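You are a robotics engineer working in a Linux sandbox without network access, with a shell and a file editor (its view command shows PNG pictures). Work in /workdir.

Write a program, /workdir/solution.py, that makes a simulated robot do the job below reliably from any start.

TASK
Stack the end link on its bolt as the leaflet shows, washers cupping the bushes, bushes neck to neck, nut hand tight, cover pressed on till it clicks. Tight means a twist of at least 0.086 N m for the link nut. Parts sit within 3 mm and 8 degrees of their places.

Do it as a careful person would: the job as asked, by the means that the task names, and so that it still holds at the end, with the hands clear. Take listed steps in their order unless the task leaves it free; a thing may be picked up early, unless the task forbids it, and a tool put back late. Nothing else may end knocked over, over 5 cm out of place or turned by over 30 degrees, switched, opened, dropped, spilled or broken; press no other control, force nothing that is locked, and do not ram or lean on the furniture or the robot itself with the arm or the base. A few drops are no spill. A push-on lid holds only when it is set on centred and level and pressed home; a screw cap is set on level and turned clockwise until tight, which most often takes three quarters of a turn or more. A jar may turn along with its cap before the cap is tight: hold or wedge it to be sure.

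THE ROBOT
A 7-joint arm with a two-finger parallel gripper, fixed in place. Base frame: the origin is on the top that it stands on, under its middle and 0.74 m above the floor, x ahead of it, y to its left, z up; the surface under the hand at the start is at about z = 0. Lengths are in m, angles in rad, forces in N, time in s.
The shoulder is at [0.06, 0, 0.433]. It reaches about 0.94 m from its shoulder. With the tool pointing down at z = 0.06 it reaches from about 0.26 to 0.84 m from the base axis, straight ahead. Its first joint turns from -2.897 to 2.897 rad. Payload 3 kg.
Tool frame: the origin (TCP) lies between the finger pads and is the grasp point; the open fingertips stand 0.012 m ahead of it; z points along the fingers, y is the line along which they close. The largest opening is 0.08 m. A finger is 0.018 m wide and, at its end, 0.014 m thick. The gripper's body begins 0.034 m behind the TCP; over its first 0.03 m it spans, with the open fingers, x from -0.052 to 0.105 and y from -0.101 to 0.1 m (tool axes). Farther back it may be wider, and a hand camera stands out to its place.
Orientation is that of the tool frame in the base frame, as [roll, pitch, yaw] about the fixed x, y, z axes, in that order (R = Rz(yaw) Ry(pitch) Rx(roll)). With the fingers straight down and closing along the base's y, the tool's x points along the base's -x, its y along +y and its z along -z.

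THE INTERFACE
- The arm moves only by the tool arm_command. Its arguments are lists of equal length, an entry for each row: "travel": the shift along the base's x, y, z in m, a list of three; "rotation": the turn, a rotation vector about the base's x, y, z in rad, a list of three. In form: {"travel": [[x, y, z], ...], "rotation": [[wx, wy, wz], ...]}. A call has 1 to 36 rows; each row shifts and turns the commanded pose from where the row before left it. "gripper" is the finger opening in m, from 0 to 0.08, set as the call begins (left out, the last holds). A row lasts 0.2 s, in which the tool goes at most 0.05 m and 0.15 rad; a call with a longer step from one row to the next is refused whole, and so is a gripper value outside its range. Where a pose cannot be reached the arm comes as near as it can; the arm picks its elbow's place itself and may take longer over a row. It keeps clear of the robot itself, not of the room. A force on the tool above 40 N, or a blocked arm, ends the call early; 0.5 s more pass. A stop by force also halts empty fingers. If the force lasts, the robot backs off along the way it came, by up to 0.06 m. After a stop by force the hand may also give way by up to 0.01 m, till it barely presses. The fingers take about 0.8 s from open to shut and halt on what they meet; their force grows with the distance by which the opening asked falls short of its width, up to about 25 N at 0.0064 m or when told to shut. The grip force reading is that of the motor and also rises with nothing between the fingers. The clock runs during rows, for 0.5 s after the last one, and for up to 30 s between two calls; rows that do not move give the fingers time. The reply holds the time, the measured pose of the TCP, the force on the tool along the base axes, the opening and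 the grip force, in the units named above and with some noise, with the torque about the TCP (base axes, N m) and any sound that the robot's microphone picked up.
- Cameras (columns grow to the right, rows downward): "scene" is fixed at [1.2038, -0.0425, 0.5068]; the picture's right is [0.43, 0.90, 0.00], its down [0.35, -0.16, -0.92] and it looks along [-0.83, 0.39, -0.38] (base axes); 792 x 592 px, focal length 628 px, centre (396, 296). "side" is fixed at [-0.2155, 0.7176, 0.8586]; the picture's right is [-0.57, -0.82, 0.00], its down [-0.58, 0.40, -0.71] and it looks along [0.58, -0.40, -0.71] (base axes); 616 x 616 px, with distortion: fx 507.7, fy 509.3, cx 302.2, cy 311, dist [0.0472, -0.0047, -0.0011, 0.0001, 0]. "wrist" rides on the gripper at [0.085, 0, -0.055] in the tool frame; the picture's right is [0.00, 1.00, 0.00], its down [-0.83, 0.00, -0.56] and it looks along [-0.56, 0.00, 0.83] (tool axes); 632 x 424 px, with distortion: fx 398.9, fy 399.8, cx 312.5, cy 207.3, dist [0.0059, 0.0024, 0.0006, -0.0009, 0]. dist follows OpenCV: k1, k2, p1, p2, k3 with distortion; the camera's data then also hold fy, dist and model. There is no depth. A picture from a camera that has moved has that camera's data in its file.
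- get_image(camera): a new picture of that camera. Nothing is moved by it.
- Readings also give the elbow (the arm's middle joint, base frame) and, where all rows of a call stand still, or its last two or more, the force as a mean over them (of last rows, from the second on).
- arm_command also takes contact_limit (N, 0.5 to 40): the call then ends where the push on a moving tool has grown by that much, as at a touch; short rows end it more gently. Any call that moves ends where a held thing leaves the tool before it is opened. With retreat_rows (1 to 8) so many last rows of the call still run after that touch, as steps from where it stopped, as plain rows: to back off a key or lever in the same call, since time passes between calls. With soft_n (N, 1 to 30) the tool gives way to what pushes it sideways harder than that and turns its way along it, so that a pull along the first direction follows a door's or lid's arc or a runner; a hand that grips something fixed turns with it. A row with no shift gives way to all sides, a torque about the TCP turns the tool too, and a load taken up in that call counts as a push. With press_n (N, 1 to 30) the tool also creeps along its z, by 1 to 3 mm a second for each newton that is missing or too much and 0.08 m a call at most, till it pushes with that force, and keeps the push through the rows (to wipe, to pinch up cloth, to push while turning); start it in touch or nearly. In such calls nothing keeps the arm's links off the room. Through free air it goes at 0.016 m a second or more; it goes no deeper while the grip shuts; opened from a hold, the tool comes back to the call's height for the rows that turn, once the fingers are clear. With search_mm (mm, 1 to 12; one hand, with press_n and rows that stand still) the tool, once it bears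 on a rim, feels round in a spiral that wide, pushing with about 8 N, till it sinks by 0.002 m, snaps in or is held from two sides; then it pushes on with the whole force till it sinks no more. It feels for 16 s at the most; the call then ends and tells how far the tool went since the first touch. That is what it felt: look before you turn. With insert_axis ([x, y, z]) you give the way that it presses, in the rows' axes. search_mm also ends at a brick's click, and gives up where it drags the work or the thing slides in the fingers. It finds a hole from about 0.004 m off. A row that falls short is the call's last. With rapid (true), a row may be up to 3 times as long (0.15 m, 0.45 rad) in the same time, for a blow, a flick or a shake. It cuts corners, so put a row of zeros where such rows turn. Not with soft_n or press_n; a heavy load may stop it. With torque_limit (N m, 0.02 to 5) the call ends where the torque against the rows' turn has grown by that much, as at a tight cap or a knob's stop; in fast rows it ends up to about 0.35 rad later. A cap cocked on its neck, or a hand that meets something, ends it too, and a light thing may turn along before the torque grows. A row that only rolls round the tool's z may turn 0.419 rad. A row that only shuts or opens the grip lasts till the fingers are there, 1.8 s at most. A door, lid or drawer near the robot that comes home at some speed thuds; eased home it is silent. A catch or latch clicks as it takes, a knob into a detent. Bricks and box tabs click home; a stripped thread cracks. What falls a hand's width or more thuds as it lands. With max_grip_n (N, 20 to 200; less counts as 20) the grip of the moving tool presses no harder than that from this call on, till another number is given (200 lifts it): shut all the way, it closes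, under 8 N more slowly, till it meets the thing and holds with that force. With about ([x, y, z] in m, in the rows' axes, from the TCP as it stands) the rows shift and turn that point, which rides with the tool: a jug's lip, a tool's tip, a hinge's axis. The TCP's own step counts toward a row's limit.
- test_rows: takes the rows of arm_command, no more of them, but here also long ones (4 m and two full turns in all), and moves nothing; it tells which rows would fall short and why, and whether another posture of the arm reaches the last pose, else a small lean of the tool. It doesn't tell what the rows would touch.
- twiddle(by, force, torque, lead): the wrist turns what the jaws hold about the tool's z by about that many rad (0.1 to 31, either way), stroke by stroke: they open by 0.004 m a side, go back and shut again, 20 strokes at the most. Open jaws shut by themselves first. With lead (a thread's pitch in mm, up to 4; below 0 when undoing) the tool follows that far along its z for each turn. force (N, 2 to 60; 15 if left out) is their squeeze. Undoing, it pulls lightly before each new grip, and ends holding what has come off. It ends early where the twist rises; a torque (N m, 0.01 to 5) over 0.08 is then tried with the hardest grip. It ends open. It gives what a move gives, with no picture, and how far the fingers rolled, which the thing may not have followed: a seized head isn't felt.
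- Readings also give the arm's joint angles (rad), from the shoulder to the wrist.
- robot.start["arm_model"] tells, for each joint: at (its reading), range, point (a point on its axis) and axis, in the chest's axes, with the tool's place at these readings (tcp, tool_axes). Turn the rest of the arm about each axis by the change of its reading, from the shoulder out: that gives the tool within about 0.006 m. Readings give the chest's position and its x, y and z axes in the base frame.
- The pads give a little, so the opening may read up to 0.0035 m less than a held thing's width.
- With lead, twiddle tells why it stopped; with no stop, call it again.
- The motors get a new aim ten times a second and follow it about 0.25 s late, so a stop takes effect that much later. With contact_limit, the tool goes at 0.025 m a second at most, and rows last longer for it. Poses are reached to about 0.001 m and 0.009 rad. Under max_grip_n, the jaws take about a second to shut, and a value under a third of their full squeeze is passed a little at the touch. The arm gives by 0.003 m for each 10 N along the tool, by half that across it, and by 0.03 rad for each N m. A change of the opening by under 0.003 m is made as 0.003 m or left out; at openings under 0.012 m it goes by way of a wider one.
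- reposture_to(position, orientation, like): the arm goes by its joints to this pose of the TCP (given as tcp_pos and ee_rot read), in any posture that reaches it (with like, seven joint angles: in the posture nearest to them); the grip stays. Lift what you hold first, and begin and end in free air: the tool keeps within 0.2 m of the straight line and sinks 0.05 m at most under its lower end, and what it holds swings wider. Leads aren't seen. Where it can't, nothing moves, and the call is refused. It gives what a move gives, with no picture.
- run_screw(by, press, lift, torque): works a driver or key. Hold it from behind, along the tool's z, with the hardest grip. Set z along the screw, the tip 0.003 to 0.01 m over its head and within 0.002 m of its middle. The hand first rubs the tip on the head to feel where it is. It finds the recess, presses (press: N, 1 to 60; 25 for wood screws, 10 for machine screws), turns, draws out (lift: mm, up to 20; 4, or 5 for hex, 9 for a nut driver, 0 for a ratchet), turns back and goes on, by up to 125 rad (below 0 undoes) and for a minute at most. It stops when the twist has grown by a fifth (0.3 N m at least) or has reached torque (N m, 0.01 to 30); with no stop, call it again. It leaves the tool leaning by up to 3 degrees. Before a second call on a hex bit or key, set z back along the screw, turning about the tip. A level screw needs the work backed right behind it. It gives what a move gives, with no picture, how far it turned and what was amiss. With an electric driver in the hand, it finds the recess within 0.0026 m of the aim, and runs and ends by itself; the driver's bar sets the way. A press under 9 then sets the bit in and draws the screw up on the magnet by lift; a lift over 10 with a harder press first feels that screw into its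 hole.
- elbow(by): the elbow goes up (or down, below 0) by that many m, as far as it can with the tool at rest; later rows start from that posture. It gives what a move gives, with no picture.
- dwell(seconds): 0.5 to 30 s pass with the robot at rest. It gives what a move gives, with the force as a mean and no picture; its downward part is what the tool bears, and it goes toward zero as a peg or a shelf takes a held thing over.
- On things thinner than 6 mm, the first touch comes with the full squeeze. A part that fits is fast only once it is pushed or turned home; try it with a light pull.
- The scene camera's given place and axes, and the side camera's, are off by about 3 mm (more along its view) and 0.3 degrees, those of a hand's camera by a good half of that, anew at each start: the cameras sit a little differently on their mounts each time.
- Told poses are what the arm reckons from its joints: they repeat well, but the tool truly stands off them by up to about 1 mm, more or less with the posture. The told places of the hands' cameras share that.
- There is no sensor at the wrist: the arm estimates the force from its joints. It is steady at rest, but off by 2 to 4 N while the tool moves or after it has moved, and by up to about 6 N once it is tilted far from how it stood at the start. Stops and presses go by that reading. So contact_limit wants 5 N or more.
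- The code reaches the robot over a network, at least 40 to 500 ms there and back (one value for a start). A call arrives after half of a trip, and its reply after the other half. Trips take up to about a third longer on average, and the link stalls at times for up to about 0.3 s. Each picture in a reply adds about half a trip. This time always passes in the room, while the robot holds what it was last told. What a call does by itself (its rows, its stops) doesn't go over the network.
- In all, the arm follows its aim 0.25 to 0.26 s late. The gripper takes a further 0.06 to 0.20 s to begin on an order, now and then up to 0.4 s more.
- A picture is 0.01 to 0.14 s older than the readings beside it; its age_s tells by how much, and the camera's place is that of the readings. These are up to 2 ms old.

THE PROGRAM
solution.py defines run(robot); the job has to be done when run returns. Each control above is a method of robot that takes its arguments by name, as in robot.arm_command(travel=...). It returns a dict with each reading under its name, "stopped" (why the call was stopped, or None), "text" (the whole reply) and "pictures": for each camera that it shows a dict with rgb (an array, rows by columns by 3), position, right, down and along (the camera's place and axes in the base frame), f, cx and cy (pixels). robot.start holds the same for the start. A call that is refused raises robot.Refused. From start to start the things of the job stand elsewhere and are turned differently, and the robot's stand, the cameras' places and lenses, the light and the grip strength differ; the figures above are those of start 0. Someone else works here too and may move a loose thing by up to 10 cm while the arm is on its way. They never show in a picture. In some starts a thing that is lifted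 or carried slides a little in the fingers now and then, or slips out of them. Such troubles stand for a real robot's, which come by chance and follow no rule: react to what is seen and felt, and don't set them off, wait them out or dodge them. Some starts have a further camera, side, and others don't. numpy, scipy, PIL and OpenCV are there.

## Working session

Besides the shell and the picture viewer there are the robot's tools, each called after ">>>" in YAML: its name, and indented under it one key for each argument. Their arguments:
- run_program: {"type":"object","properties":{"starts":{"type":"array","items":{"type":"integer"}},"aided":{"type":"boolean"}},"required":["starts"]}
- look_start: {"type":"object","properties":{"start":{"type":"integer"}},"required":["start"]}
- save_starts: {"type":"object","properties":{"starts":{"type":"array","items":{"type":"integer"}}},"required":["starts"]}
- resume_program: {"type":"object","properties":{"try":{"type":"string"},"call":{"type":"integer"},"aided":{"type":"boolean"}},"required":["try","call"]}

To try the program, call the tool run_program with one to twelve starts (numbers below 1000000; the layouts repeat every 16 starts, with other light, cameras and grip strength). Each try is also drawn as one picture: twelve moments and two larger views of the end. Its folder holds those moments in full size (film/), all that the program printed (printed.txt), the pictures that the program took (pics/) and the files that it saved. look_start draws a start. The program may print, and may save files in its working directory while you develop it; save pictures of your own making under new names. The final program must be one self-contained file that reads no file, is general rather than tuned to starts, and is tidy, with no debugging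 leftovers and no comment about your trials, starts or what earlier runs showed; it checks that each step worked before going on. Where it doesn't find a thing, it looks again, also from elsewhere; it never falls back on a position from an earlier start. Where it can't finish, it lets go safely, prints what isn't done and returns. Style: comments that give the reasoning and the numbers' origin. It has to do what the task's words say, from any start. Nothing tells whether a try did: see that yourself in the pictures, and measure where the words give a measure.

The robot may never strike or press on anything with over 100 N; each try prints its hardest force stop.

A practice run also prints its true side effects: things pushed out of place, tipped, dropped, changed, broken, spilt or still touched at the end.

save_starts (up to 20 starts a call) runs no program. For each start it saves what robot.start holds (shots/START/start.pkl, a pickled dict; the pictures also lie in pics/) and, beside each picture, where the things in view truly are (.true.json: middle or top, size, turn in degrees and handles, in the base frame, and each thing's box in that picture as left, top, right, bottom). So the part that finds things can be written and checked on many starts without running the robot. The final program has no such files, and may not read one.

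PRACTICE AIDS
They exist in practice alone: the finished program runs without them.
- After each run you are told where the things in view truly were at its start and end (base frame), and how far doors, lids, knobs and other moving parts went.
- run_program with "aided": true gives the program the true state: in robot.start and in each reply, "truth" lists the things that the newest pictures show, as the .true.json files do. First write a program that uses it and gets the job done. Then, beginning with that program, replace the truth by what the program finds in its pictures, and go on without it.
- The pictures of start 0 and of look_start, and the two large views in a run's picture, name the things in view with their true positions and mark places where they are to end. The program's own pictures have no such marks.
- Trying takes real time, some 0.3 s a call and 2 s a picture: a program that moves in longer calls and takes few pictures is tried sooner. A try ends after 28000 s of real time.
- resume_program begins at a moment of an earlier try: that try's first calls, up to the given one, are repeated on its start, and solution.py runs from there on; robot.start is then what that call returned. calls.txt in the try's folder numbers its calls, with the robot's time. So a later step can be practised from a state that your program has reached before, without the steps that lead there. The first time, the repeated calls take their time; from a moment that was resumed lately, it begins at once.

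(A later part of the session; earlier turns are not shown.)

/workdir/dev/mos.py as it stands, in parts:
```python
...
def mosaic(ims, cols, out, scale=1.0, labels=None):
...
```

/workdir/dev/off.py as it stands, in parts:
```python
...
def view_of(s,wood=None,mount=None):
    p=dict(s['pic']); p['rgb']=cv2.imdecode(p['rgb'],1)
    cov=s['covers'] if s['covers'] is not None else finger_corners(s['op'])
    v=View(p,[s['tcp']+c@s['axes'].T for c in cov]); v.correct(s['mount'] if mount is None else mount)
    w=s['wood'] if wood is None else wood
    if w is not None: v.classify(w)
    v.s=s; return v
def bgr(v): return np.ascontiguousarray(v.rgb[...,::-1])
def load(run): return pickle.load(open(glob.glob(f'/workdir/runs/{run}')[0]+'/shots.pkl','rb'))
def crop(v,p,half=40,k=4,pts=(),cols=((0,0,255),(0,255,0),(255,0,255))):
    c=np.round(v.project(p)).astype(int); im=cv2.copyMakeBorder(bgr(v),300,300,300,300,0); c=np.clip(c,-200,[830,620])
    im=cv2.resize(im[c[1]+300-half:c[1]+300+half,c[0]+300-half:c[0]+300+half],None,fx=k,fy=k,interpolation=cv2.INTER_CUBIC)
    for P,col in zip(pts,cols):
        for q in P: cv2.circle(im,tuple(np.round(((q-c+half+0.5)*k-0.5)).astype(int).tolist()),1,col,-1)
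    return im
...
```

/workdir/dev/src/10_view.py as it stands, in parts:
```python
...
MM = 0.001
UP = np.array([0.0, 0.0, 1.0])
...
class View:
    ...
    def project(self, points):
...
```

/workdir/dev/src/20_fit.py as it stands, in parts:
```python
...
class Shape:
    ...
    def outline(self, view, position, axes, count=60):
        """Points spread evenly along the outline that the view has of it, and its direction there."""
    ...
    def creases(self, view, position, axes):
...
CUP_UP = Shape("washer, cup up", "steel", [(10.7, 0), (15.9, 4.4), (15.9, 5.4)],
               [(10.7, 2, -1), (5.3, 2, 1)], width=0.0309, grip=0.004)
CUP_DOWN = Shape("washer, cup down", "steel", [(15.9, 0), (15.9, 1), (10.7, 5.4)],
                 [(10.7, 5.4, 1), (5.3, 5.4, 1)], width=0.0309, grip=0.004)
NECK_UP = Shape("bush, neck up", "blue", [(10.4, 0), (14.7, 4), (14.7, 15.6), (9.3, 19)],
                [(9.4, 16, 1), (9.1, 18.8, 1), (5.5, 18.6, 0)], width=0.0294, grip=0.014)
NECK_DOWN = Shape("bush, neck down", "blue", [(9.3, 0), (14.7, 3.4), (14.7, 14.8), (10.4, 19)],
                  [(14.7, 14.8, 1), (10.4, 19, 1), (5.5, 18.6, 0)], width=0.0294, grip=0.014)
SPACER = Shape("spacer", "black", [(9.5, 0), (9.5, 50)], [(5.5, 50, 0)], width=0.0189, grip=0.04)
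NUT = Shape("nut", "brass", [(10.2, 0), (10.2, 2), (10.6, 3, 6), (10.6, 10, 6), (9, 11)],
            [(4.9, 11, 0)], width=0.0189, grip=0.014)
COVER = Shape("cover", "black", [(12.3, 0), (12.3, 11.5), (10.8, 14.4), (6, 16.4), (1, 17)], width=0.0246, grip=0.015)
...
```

```bash
cd /workdir; grep -v "\] test" runs/011_start51/log.txt | cut -c1-200 | grep -n "" | sed -n '1,14p;52,100p'; echo ------; grep -v "\] test" runs/011_start55/log.txt | cut -c1-330 | grep -B9 -A6 "SETBACK" | grep -v "^\[[0-9]*\]     " | tail -120 | head -90
```

```text
1:[21] calibration [ 499.43 -260.36    0.64] [-0.26 -0.47 -0.7  -3.66 -2.19  1.5 ] 0.6927371579430663 [ 1.23 -0.59 -0.1 ]
2:[21] survey (array([ 0.224, -0.37 ,  0.018]), np.float64(2.8623399732707004)) [[[0.595, -0.064], [0.175, -0.064]], [[0.82, -0.035], [0.658, -0.044]]]
3:[21]     washer, cup down [ 0.189 -0.33   0.027] 1.00 0.36
4:[21]     washer, cup up [ 0.168 -0.39   0.03 ] 1.00 0.41
5:[21]     washer, cup up [ 0.274 -0.359  0.031] 1.00 0.60
6:[21]     washer, cup down [ 0.253 -0.419  0.028] 1.00 0.41
7:[21]     bush, neck up [ 0.36  -0.416  0.   ] 1.00 0.06
8:[21]     bush, neck up [ 0.604 -0.179 -0.001] 1.00 0.02
9:[21]     bush, neck down [ 0.625 -0.28  -0.   ] 0.99 0.16
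10:[21]     nut [ 0.716 -0.151 -0.002] 0.99 0.00
11:[21]     bush, neck down [ 0.781 -0.36   0.001] 0.86 0.17
12:[21]     cover [ 0.531 -0.309 -0.003] 0.79 0.00
13:[21]     cover [ 0.664 -0.203 -0.001] 0.56 0.00
14:[21] plan washer, cup up [ 0.274 -0.359  0.031] twist 1.5 lean 0.0 [133. 132. 132. 133. 114.  94.  75.  21.]
52:[47] hold [-0.03  0.17  4.57] change [-0.045  0.165  0.293] [0.    0.068 0.   ] 0.51 -0.08 0.0303
53:[47] over [-0.076  0.09  -0.7  ]
54:[48] tip [  0.54  -0.12 -13.7 ] None [-1.0, -0.4, -0.5]
55:[48] slid [ 499.3 -260.2  152.5] None [-0.4, -0.2, -1.3]
56:[48] let go None
57:[49] stack washer, cup down 0.0759 0.0745
58:[56] survey (array([ 0.229, -0.375,  0.018]), np.float64(2.792526803190927)) [[[0.595, -0.064], [0.175, -0.064]], [[0.82, -0.035], [0.658, -0.044]], [[0.595, -0.064], [0.151, -0.064]]]
59:[56]     bush, neck up [ 0.36  -0.416 -0.001] 1.00 0.07
60:[56]     nut [ 0.715 -0.151 -0.002] 0.97 0.00
61:[56]     washer, cup down [ 0.188 -0.33   0.026] 0.90 0.37
62:[56]     cover [ 0.532 -0.309 -0.001] 0.81 0.00
63:[56]     bush, neck down [ 0.783 -0.361 -0.002] 0.80 0.15
64:[56]     cover [ 0.766 -0.355  0.001] 0.54 0.00
65:[56]     cover [ 0.664 -0.202  0.   ] 0.49 0.00
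66:[63] survey (array([ 0.229, -0.375,  0.018]), np.float64(2.792526803190927)) [[[0.595, -0.064], [0.175, -0.064]], [[0.82, -0.035], [0.658, -0.044]], [[0.595, -0.064], [0.151, -0.064]], [[0.596, -0.063
67:[63]     bush, neck up [ 0.36  -0.416 -0.001] 1.00 0.05
68:[63]     nut [ 0.715 -0.151 -0.002] 0.99 0.00
69:[63]     bush, neck down [ 0.783 -0.361 -0.002] 0.99 0.14
70:[63]     washer, cup down [ 0.188 -0.331  0.026] 0.90 0.28
71:[63]     cover [ 0.54  -0.312 -0.001] 0.78 0.00
72:[63]     cover [ 0.661 -0.203  0.001] 0.60 0.00
73:[70] survey (array([ 0.229, -0.37 ,  0.018]), np.float64(2.792526803190927)) [[[0.595, -0.064], [0.175, -0.064]], [[0.82, -0.035], [0.658, -0.044]], [[0.595, -0.064], [0.151, -0.064]], [[0.596, -0.063
74:[70]     bush, neck up [ 0.36  -0.416 -0.001] 1.00 0.04
75:[70]     nut [ 0.715 -0.151 -0.001] 0.99 0.00
76:[70]     bush, neck down [ 0.782 -0.361 -0.001] 0.97 0.13
77:[70]     washer, cup down [ 0.188 -0.331  0.026] 0.90 0.28
78:[70]     cover [ 0.54  -0.313 -0.001] 0.78 0.00
79:[70]     cover [ 0.662 -0.204  0.002] 0.58 0.00
80:[77] survey (array([ 0.224, -0.375,  0.018]), np.float64(2.792526803190927)) [[[0.595, -0.064], [0.175, -0.064]], [[0.82, -0.035], [0.658, -0.044]], [[0.595, -0.064], [0.151, -0.064]], [[0.596, -0.063
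81:[77]     washer, cup up [ 0.166 -0.39   0.028] 1.00 0.57
82:[77]     bush, neck up [ 0.361 -0.416 -0.   ] 1.00 0.10
83:[77]     nut [ 0.715 -0.151 -0.001] 0.99 0.00
84:[77]     bush, neck down [ 0.782 -0.361 -0.   ] 0.96 0.12
85:[77]     washer, cup down [ 0.189 -0.33   0.027] 0.93 0.20
86:[77]     cover [ 0.54  -0.312 -0.001] 0.75 0.00
87:[77]     cover [ 0.662 -0.203  0.002] 0.57 0.00
88:[77] SETBACK no spacer was found 331.1
89:[84] survey (array([ 0.229, -0.37 ,  0.018]), np.float64(2.792526803190927)) [[[0.595, -0.064], [0.175, -0.064]], [[0.82, -0.035], [0.658, -0.044]], [[0.595, -0.064], [0.151, -0.064]], [[0.596, -0.063
90:[84]     bush, neck up [ 0.36  -0.416 -0.001] 1.00 0.04
91:[84]     nut [ 0.716 -0.151 -0.002] 0.96 0.00
92:[84]     washer, cup down [ 0.187 -0.33   0.026] 0.91 0.33
93:[84]     cover [ 0.531 -0.309 -0.002] 0.82 0.00
94:[84]     bush, neck down [ 0.783 -0.361 -0.002] 0.79 0.17
95:[84]     cover [ 0.665 -0.202  0.001] 0.46 0.00
96:[91] survey (array([ 0.229, -0.375,  0.018]), np.float64(2.792526803190927)) [[[0.595, -0.064], [0.175, -0.064]], [[0.82, -0.035], [0.658, -0.044]], [[0.595, -0.064], [0.151, -0.064]], [[0.596, -0.063
97:[91]     bush, neck up [ 0.36  -0.417 -0.002] 1.00 0.01
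98:[91]     bush, neck down [ 0.782 -0.361 -0.001] 0.99 0.16
99:[91]     nut [ 0.715 -0.151 -0.002] 0.99 0.00
100:[91]     washer, cup down [ 0.188 -0.33   0.026] 0.91 0.19
------
[21] plan washer, cup up [0.594 0.173 0.028] twist 1.2 lean 0.0 [156. 142. 131. 122. 115.  95.  76.  23.]
[22] hover washer, cup up [-0.32 -0.64  2.81] 0.84 0.87 1.0
[23] down 0.04 washer, cup up [593.36 172.42  30.71] [-0.003  0.097 -0.21 ] 0.75 0.42
[24] down 0.0 washer, cup up [593.35 172.4   30.69] [-0.005 -0.02  -0.021] 0.70 0.28
[24] gripped 0.0302 35.4 [-0.14  0.    4.51] [0.4, -1.0, -0.1]
[25] stopped on the way to the bolt time: 102.0 | tcp_pos: [0.593, 0.1722, 0.219] | ee_rot: [3.14, -0.002, -1.628] | ft_force: [0.0, -1.5, -1.7] | torque: [0.24, -0.02, -0.24] | opening: 0.0 | grip_force: 27.4 | joint angles: [0.215, 0.367, 0.096, 2.185, -0.065, 0.595, -1.155] | elbow: [0.244, 0.0479, 0.699] | joints allow a tur
[25] lost time: 102.0 | tcp_pos: [0.593, 0.1722, 0.219] | ee_rot: [3.14, -0.002, -1.628] | ft_force: [0.0, -1.5, -1.7] | torque: [0.24, -0.02, -0.24] | opening: 0.0 | grip_force: 27.4 | joint angles: [0.215, 0.367, 0.096, 2.185, -0.065, 0.595, -1.155] | elbow: [0.244, 0.0479, 0.699] | joints allow a turn about the tool's z of: [
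[25] SETBACK the washer, cup up slipped out on the way to the bolt 102.0
[25] plan washer, cup up [0.622 0.28  0.027] twist 1.0 lean 0.0 [198. 177. 156. 135. 115.  95.  75.  21.]
[26] hover washer, cup up [-0.85 -1.12  3.83] 0.89 0.70 1.0
[27] down 0.04 washer, cup up [621.54 278.78  31.35] [-0.053 -0.419  0.837] 0.77 1.24
[28] down 0.0 washer, cup up [621.55 279.14  30.78] [ 0.007  0.36  -0.571] 0.70 0.41
[28] gripped 0.0302 35.2 [-0.36  0.    2.72] [-0.6, -2.5, 2.4]
[30] hold [-0.18 -0.08  4.1 ] change [ 0.18 -0.08  1.38] [ 0.    -0.023 -0.   ] 0.62 -0.06 0.0302
--
[44] hold [-2.29 -0.24 14.15] change [-0.673 -0.238 -0.167] [0.    0.003 0.   ] 0.47 0.01 0.0296
[44] over [-0.178 -0.268  0.07 ]
[45] tip [  0.4   -0.05 -12.63] None [0.1, -0.8, -0.6]
[45] slid [452.   41.5 152.5] None [-0.7, -2.3, -0.7]
[45] let go thud
[46] stack bush, neck down 0.0740 0.0915
[46] plan washer, cup down [0.553 0.222 0.025] twist 0.8 lean 0.0 [154. 140. 128. 116. 105.  98.  95.  28.]
[47] new washer, cup up [0.579 0.188 0.029] 0.85 0.18
[47] hover washer, cup down [-0.22 -0.1   2.74] 0.74 0.26 0.99171877
[47] SETBACK the way to the washer, cup down has changed 251.0
[47] plan washer, cup down [0.553 0.222 0.027] twist -1.2 lean 0.0 [143. 129. 116. 106.  99.  90.  70.  21.]
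[48] hover washer, cup down [-0.04  -0.384  0.189] 0.72 0.14 0.98168087
[49] down 0.04 washer, cup down [552.34 222.03  28.27] [-0.188  0.257  0.709] 0.62 0.13
[50] down 0.0 washer, cup down [552.85 221.57  26.4 ] [ 0.51 -0.46 -1.87] 0.51 0.81
[50] gripped 0.0307 35.6 [-0.88  0.    5.8 ] [0.4, -1.9, -0.5]
[52] hold [-0.91 -0.06  4.84] change [-0.03 -0.06 -0.96] [-0.    -0.042 -0.   ] 0.51 0.04 0.0307
--
[59] gripped 0.0188 34.9 [ 0.25  0.   40.48] [-0.7, -1.3, -0.1]
[61] hold [-0.56 -0.1  41.15] change [-0.808 -0.099  0.671] [-0.    -0.007  0.   ] 0.63 -0.10 0.0188
[61] over [0.027 0.239 0.327]
[62] tip [  0.01   0.42 -12.47] None [-0.7, -0.3, -1.2]
[62] slid [452.2  42.2 153.2] None [-0.9, 0.0, -1.5]
[62] let go None
[63] stack spacer 0.1260 0.1195
[63] plan washer, cup up [0.579 0.188 0.029] twist 0.8 lean 0.0 [146. 131. 119. 108.  97.  89.  85.  47.]
[64] hover washer, cup up [0.208 0.725 0.608] 0.20 0.03 0.73617196
[64] SETBACK the washer, cup up is no longer where it was 361.8
[64] plan washer, cup down [0.663 0.231 0.025] twist 0.8 lean 0.0 [201. 201. 192. 182. 173. 159. 138.  48.]
[65] hover washer, cup down [-0.37  0.2   2.64] 0.73 0.14 0.9869707
[66] down 0.04 washer, cup down [662.72 230.77  27.44] [ 0.06  -0.022  0.028] 0.60 0.04
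[66] SETBACK this washer, cup down lies the other way up 379.5
[73] survey (array([0.602, 0.222, 0.018]), np.float64(0.6981317007977318)) [[[0.526, -0.182], [0.828, 0.11]], [[0.346, -0.361], [0.48, -0.244]]]
[73] plan washer, cup down [0.581 0.191 0.027] twist 0.8 lean 0.0 [148. 134. 121. 110.  99.  92.  88.  45.]
[74] hover washer, cup up [-2.22 -1.2   3.58] 0.23 0.19 0.65751225
[74] SETBACK the washer, cup up is no longer where it was 423.5
[74] plan washer, cup down [0.664 0.231 0.024] twist 0.8 lean 0.0 [201. 201. 192. 182. 172. 159. 138.  48.]
[75] hover washer, cup down [-1.17 -0.53  3.48] 0.73 0.16 0.98162585
[76] down 0.04 washer, cup down [662.41 230.34  27.88] [-0.086 -0.231  0.427] 0.58 0.07
[76] SETBACK this washer, cup down lies the other way up 441.1
[83] survey (array([0.602, 0.222, 0.018]), np.float64(0.6981317007977318)) [[[0.524, -0.179], [0.834, 0.11]], [[0.345, -0.361], [0.478, -0.242]]]
[83] plan washer, cup down [0.58  0.192 0.028] twist 0.8 lean 0.0 [148. 133. 121. 110.  99.  91.  88.  43.]
[84] hover washer, cup down [ 1.05  0.26 -0.17] 0.16 0.07 0.8483126
[84] SETBACK the washer, cup down is no longer where it was 485.0
[84] plan washer, cup down [0.663 0.23  0.025] twist 0.8 lean 0.0 [201. 201. 195. 185. 175. 159. 138.  48.]
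[85] hover washer, cup down [-0.22  0.59  2.54] 0.73 0.15 0.9798761
[86] down 0.04 washer, cup down [662.64 230.83  27.46] [-0.06   0.05  -0.003] 0.58 0.03
[86] SETBACK this washer, cup down lies the other way up 502.7
[93] survey (array([0.602, 0.222, 0.018]), np.float64(0.6981317007977318)) [[[0.524, -0.178], [0.833, 0.11]], [[0.346, -0.364], [0.479, -0.243]]]
[93] plan washer, cup down [0.581 0.192 0.027] twist 0.8 lean 0.0 [148. 134. 121. 110.  99.  91.  88.  45.]
[94] hover washer, cup down [0.597 0.14  0.123] 0.18 0.06 0.84875816
[94] SETBACK the washer, cup down is no longer where it was 546.9
[94] plan washer, cup down [0.664 0.231 0.024] twist 0.8 lean 0.0 [201. 201. 195. 185. 176. 159. 138.  48.]
[95] hover washer, cup down [-1.07 -0.48  3.4 ] 0.73 0.17 0.98478794
[96] down 0.04 washer, cup down [662.46 230.37  28.2 ] [-0.139 -0.323  0.726] 0.59 0.09
[96] SETBACK this washer, cup down lies the other way up 564.5
```

```bash
cd /workdir; cat > dev/t10.py <<'EOF'
exec(open('/workdir/dev/off.py').read())
S=load('011_start53')
ims=[]
def show(i,shape,pos,half,k):
    v=view_of(S[i]); pos=np.array(pos)*MM
    o=shape.outline(v,pos,np.eye(3))[0]; c=shape.creases(v,pos,np.eye(3))[0]
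    ims.append(crop(v,pos+UP*shape.height/2,half,k,[v.project(pos+o),v.project(pos+c)]))
for sh,pos,idx in [(NECK_UP,[477.85,132.38,0.42],(28,29,30)),(NECK_DOWN,[626.1,337.58,0.5],(63,64,65))]:
    for i,(h,k) in zip(idx,[(50,5),(62,4),(83,3)]): show(i,sh,pos,h,k)
ims=[cv2.resize(i,(500,500)) for i in ims]
mosaic(ims,3,'dev/m.png',1)
EOF
python3 dev/t10.py
```

```text
(no output)
```

View /workdir/dev/m.png

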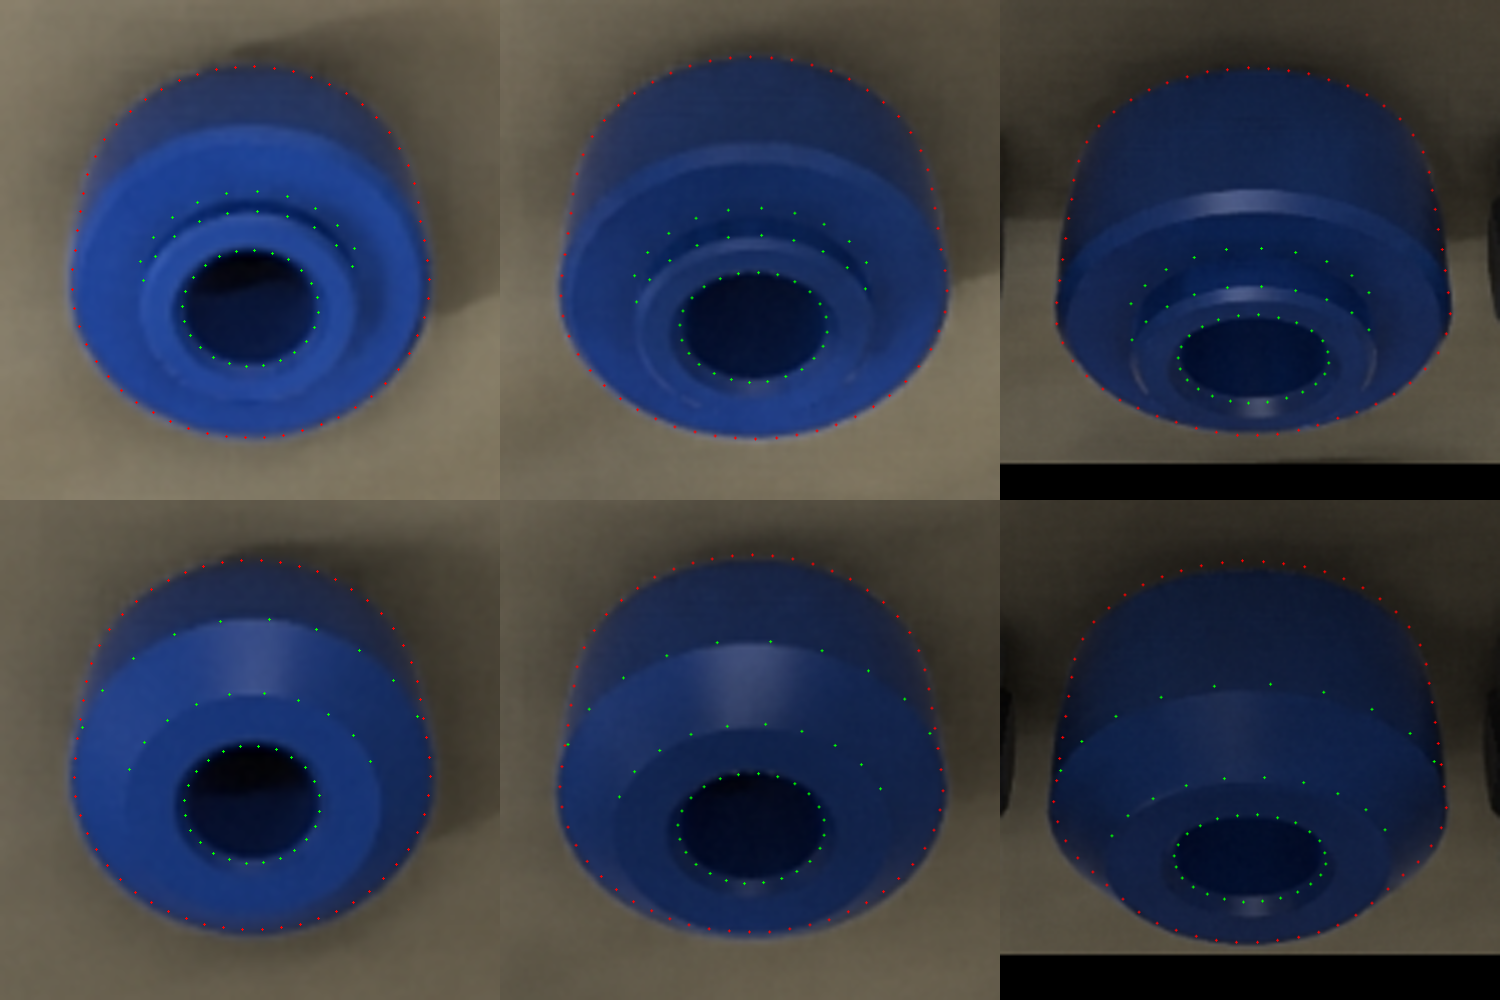

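```bash
cd /workdir; cat > dev/t10.py <<'EOF'
exec(open('/workdir/dev/off.py').read())
S=load('011_start53')
ims=[]
def show(i,shape,pos,half,k):
    v=view_of(S[i]); pos=np.array(pos)*MM
    o=shape.outline(v,pos,np.eye(3))[0]; c=shape.creases(v,pos,np.eye(3))[0]
    ims.append(crop(v,pos+UP*shape.height/2,half,k,[v.project(pos+o)[::2],v.project(pos+c)]))
for sh,pos,idx in [(CUP_UP,[329.56,310.7,30.7],(21,22,23)),(CUP_DOWN,[299.95,254.58,26.66],(199,200,201)),(NUT,[656.15,466.54,0.81],(206,207,208))]:
    for i,(h,k) in zip(idx,[(50,5),(62,4),(83,3)]): show(i,sh,pos,h,k)
ims=[cv2.resize(i,(500,500)) for i in ims]
mosaic(ims,3,'dev/m.png',1)
mosaic([bgr(view_of(S[i])) for i in (209,210,211,212,213,214,219,220,221)],3,'dev/m2.png',1)
EOF
python3 dev/t10.py
```

```text
(no output)
```

View /workdir/dev/m.png

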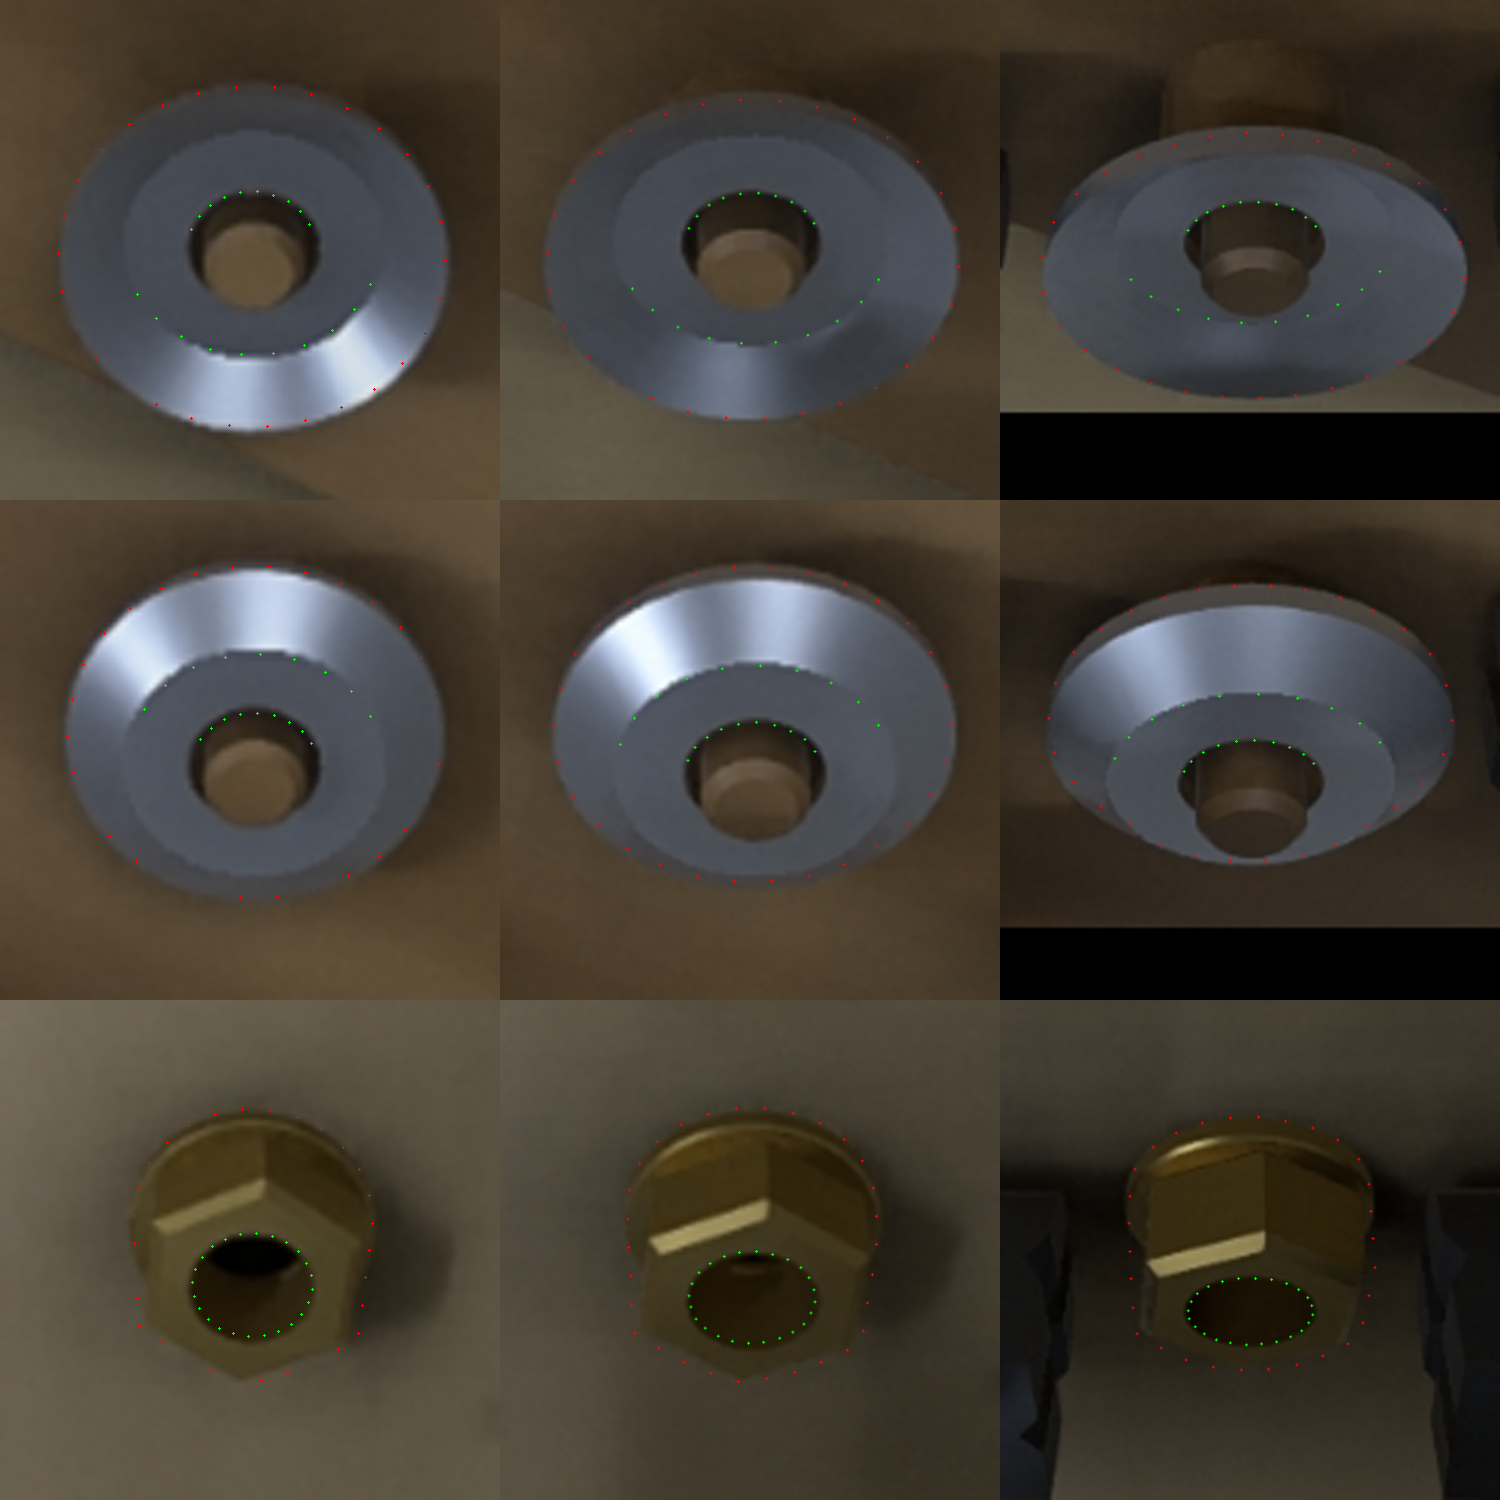

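View /workdir/dev/m2.png

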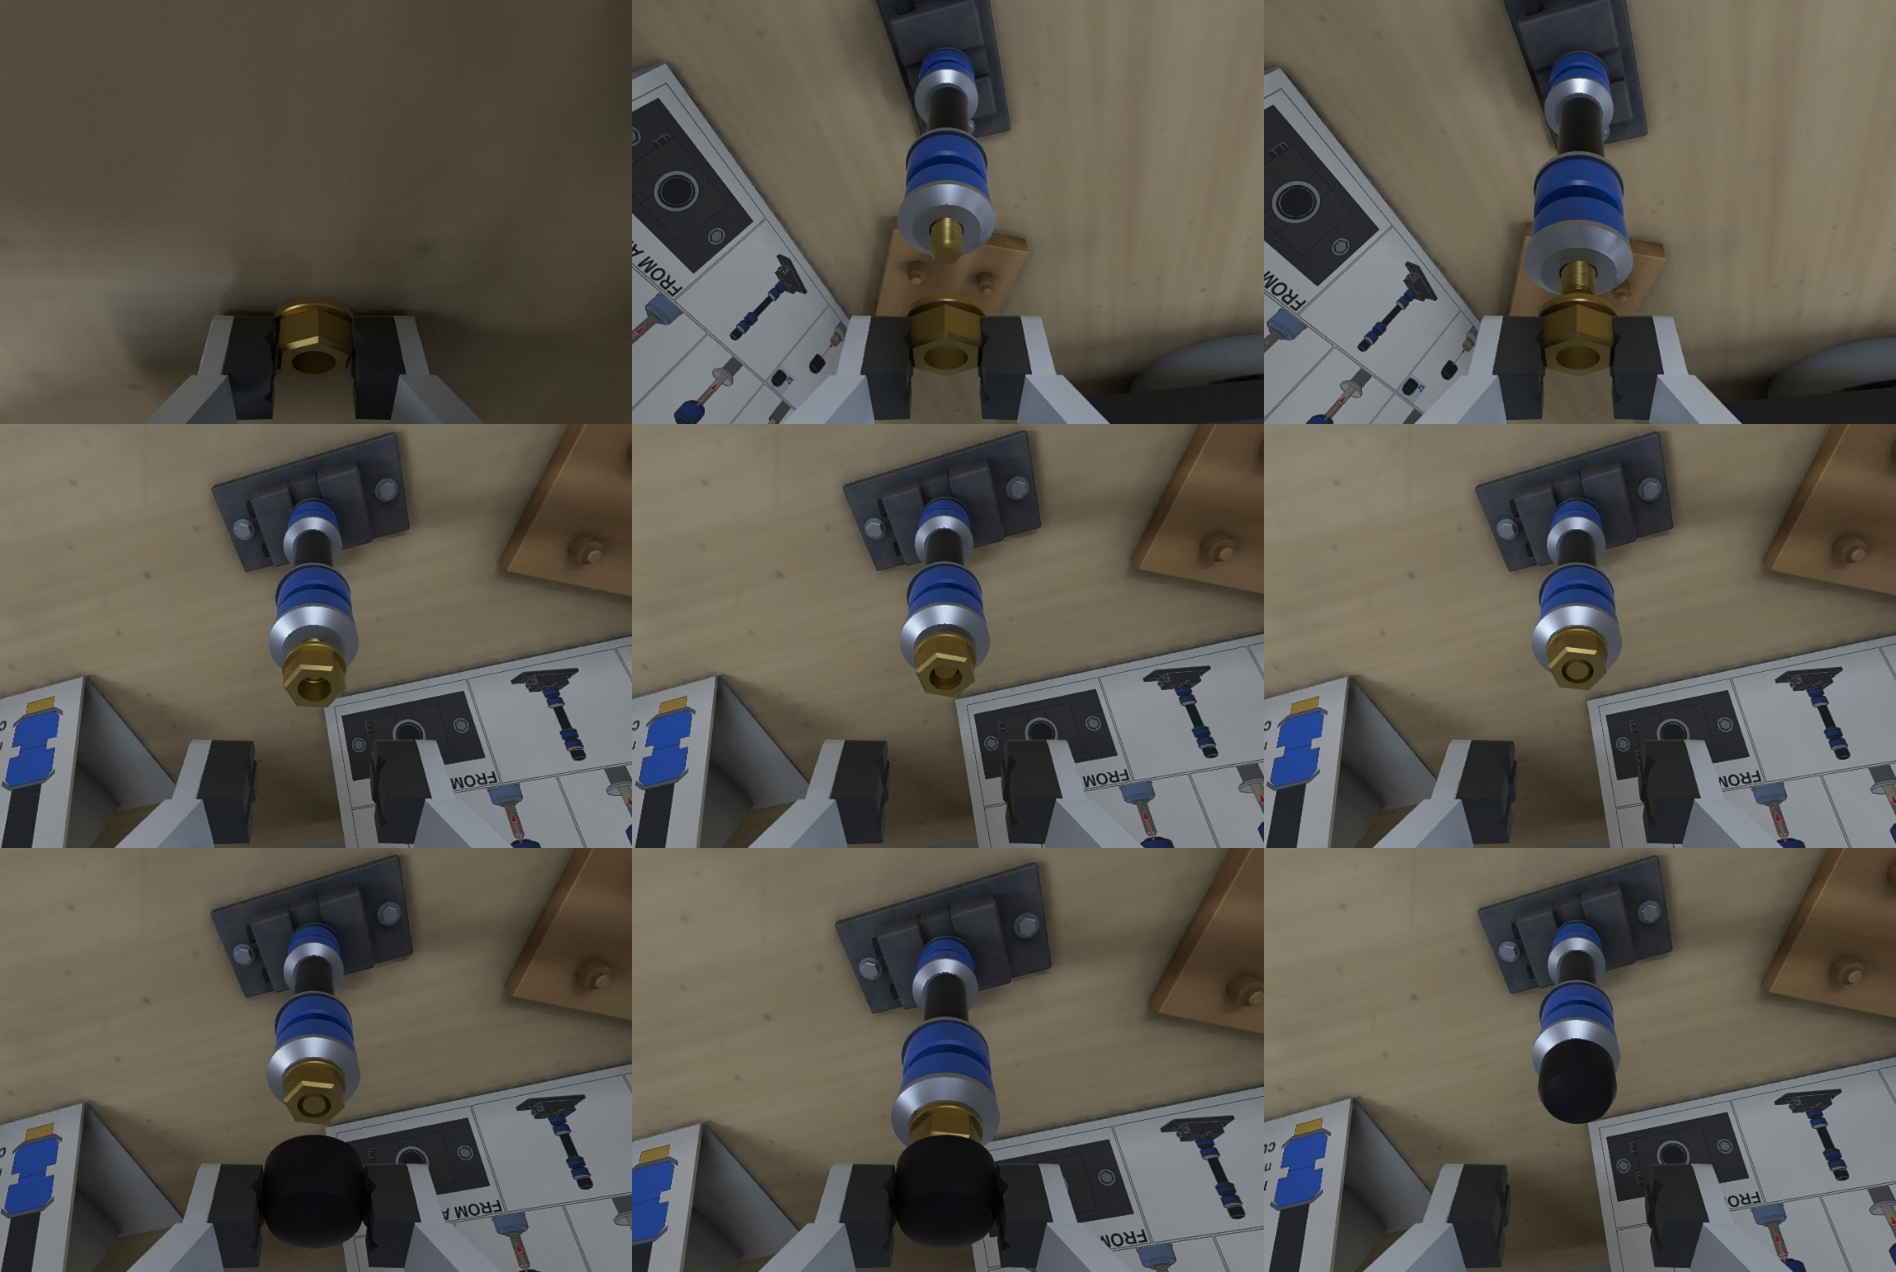

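```bash
cd /workdir; nproc; free -g | head -2; cat dev/tru.py
cp -r dev/src dev/src_v1
cat > dev/t10.py <<'EOF'
exec(open('/workdir/dev/off.py').read())
S=load('011_start53')
ims=[]
def show(i,shape,pos,half,k):
    v=view_of(S[i]); pos=np.array(pos)*MM
    o=shape.outline(v,pos,np.eye(3))[0]; c=shape.creases(v,pos,np.eye(3))[0]
    v.rgb=np.uint8(255*(v.rgb/255.)**0.55)
    ims.append(crop(v,pos+UP*shape.height/2,half,k,[v.project(pos+o)[::2],v.project(pos+c)]))
for sh,pos,idx,hs in [(SPACER,[593.75,151.85,-0.08],(79,80,81),(70,90,120)),(COVER,[807.1,166.59,1.58],(215,216,217),(50,62,83))]:
    for i,h in zip(idx,hs): show(i,sh,pos,h,4)
ims=[cv2.resize(i,(500,500)) for i in ims]
mosaic(ims,3,'dev/m.png',1)
S=load('011_start51')
mosaic([bgr(view_of(S[i])) for i in range(7,21)]+[bgr(view_of(S[i])) for i in (49,50)],4,'dev/m2.png',0.75)
EOF
python3 dev/t10.py
```

```text
2
               total        used        free      shared  buff/cache   available
Mem:               3           0           3           0           0           3
import json,os,pickle,glob,numpy as np
def truth(start):
    T={}
    for c in ['scene','wrist','side']:
        f=f'/workdir/shots/{start%16}/pics/000_{c}.true.json'
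        if os.path.exists(f):
            for t in json.load(open(f))['things']: T[(t['name'],tuple(t['centre']))]=t
    return list(T.values())
def runs(pat):
    for d in sorted(glob.glob('/workdir/runs/'+pat)):
        if os.path.exists(d+'/shots.pkl'): yield int(d.split('start')[-1]), pickle.load(open(d+'/shots.pkl','rb'))
```

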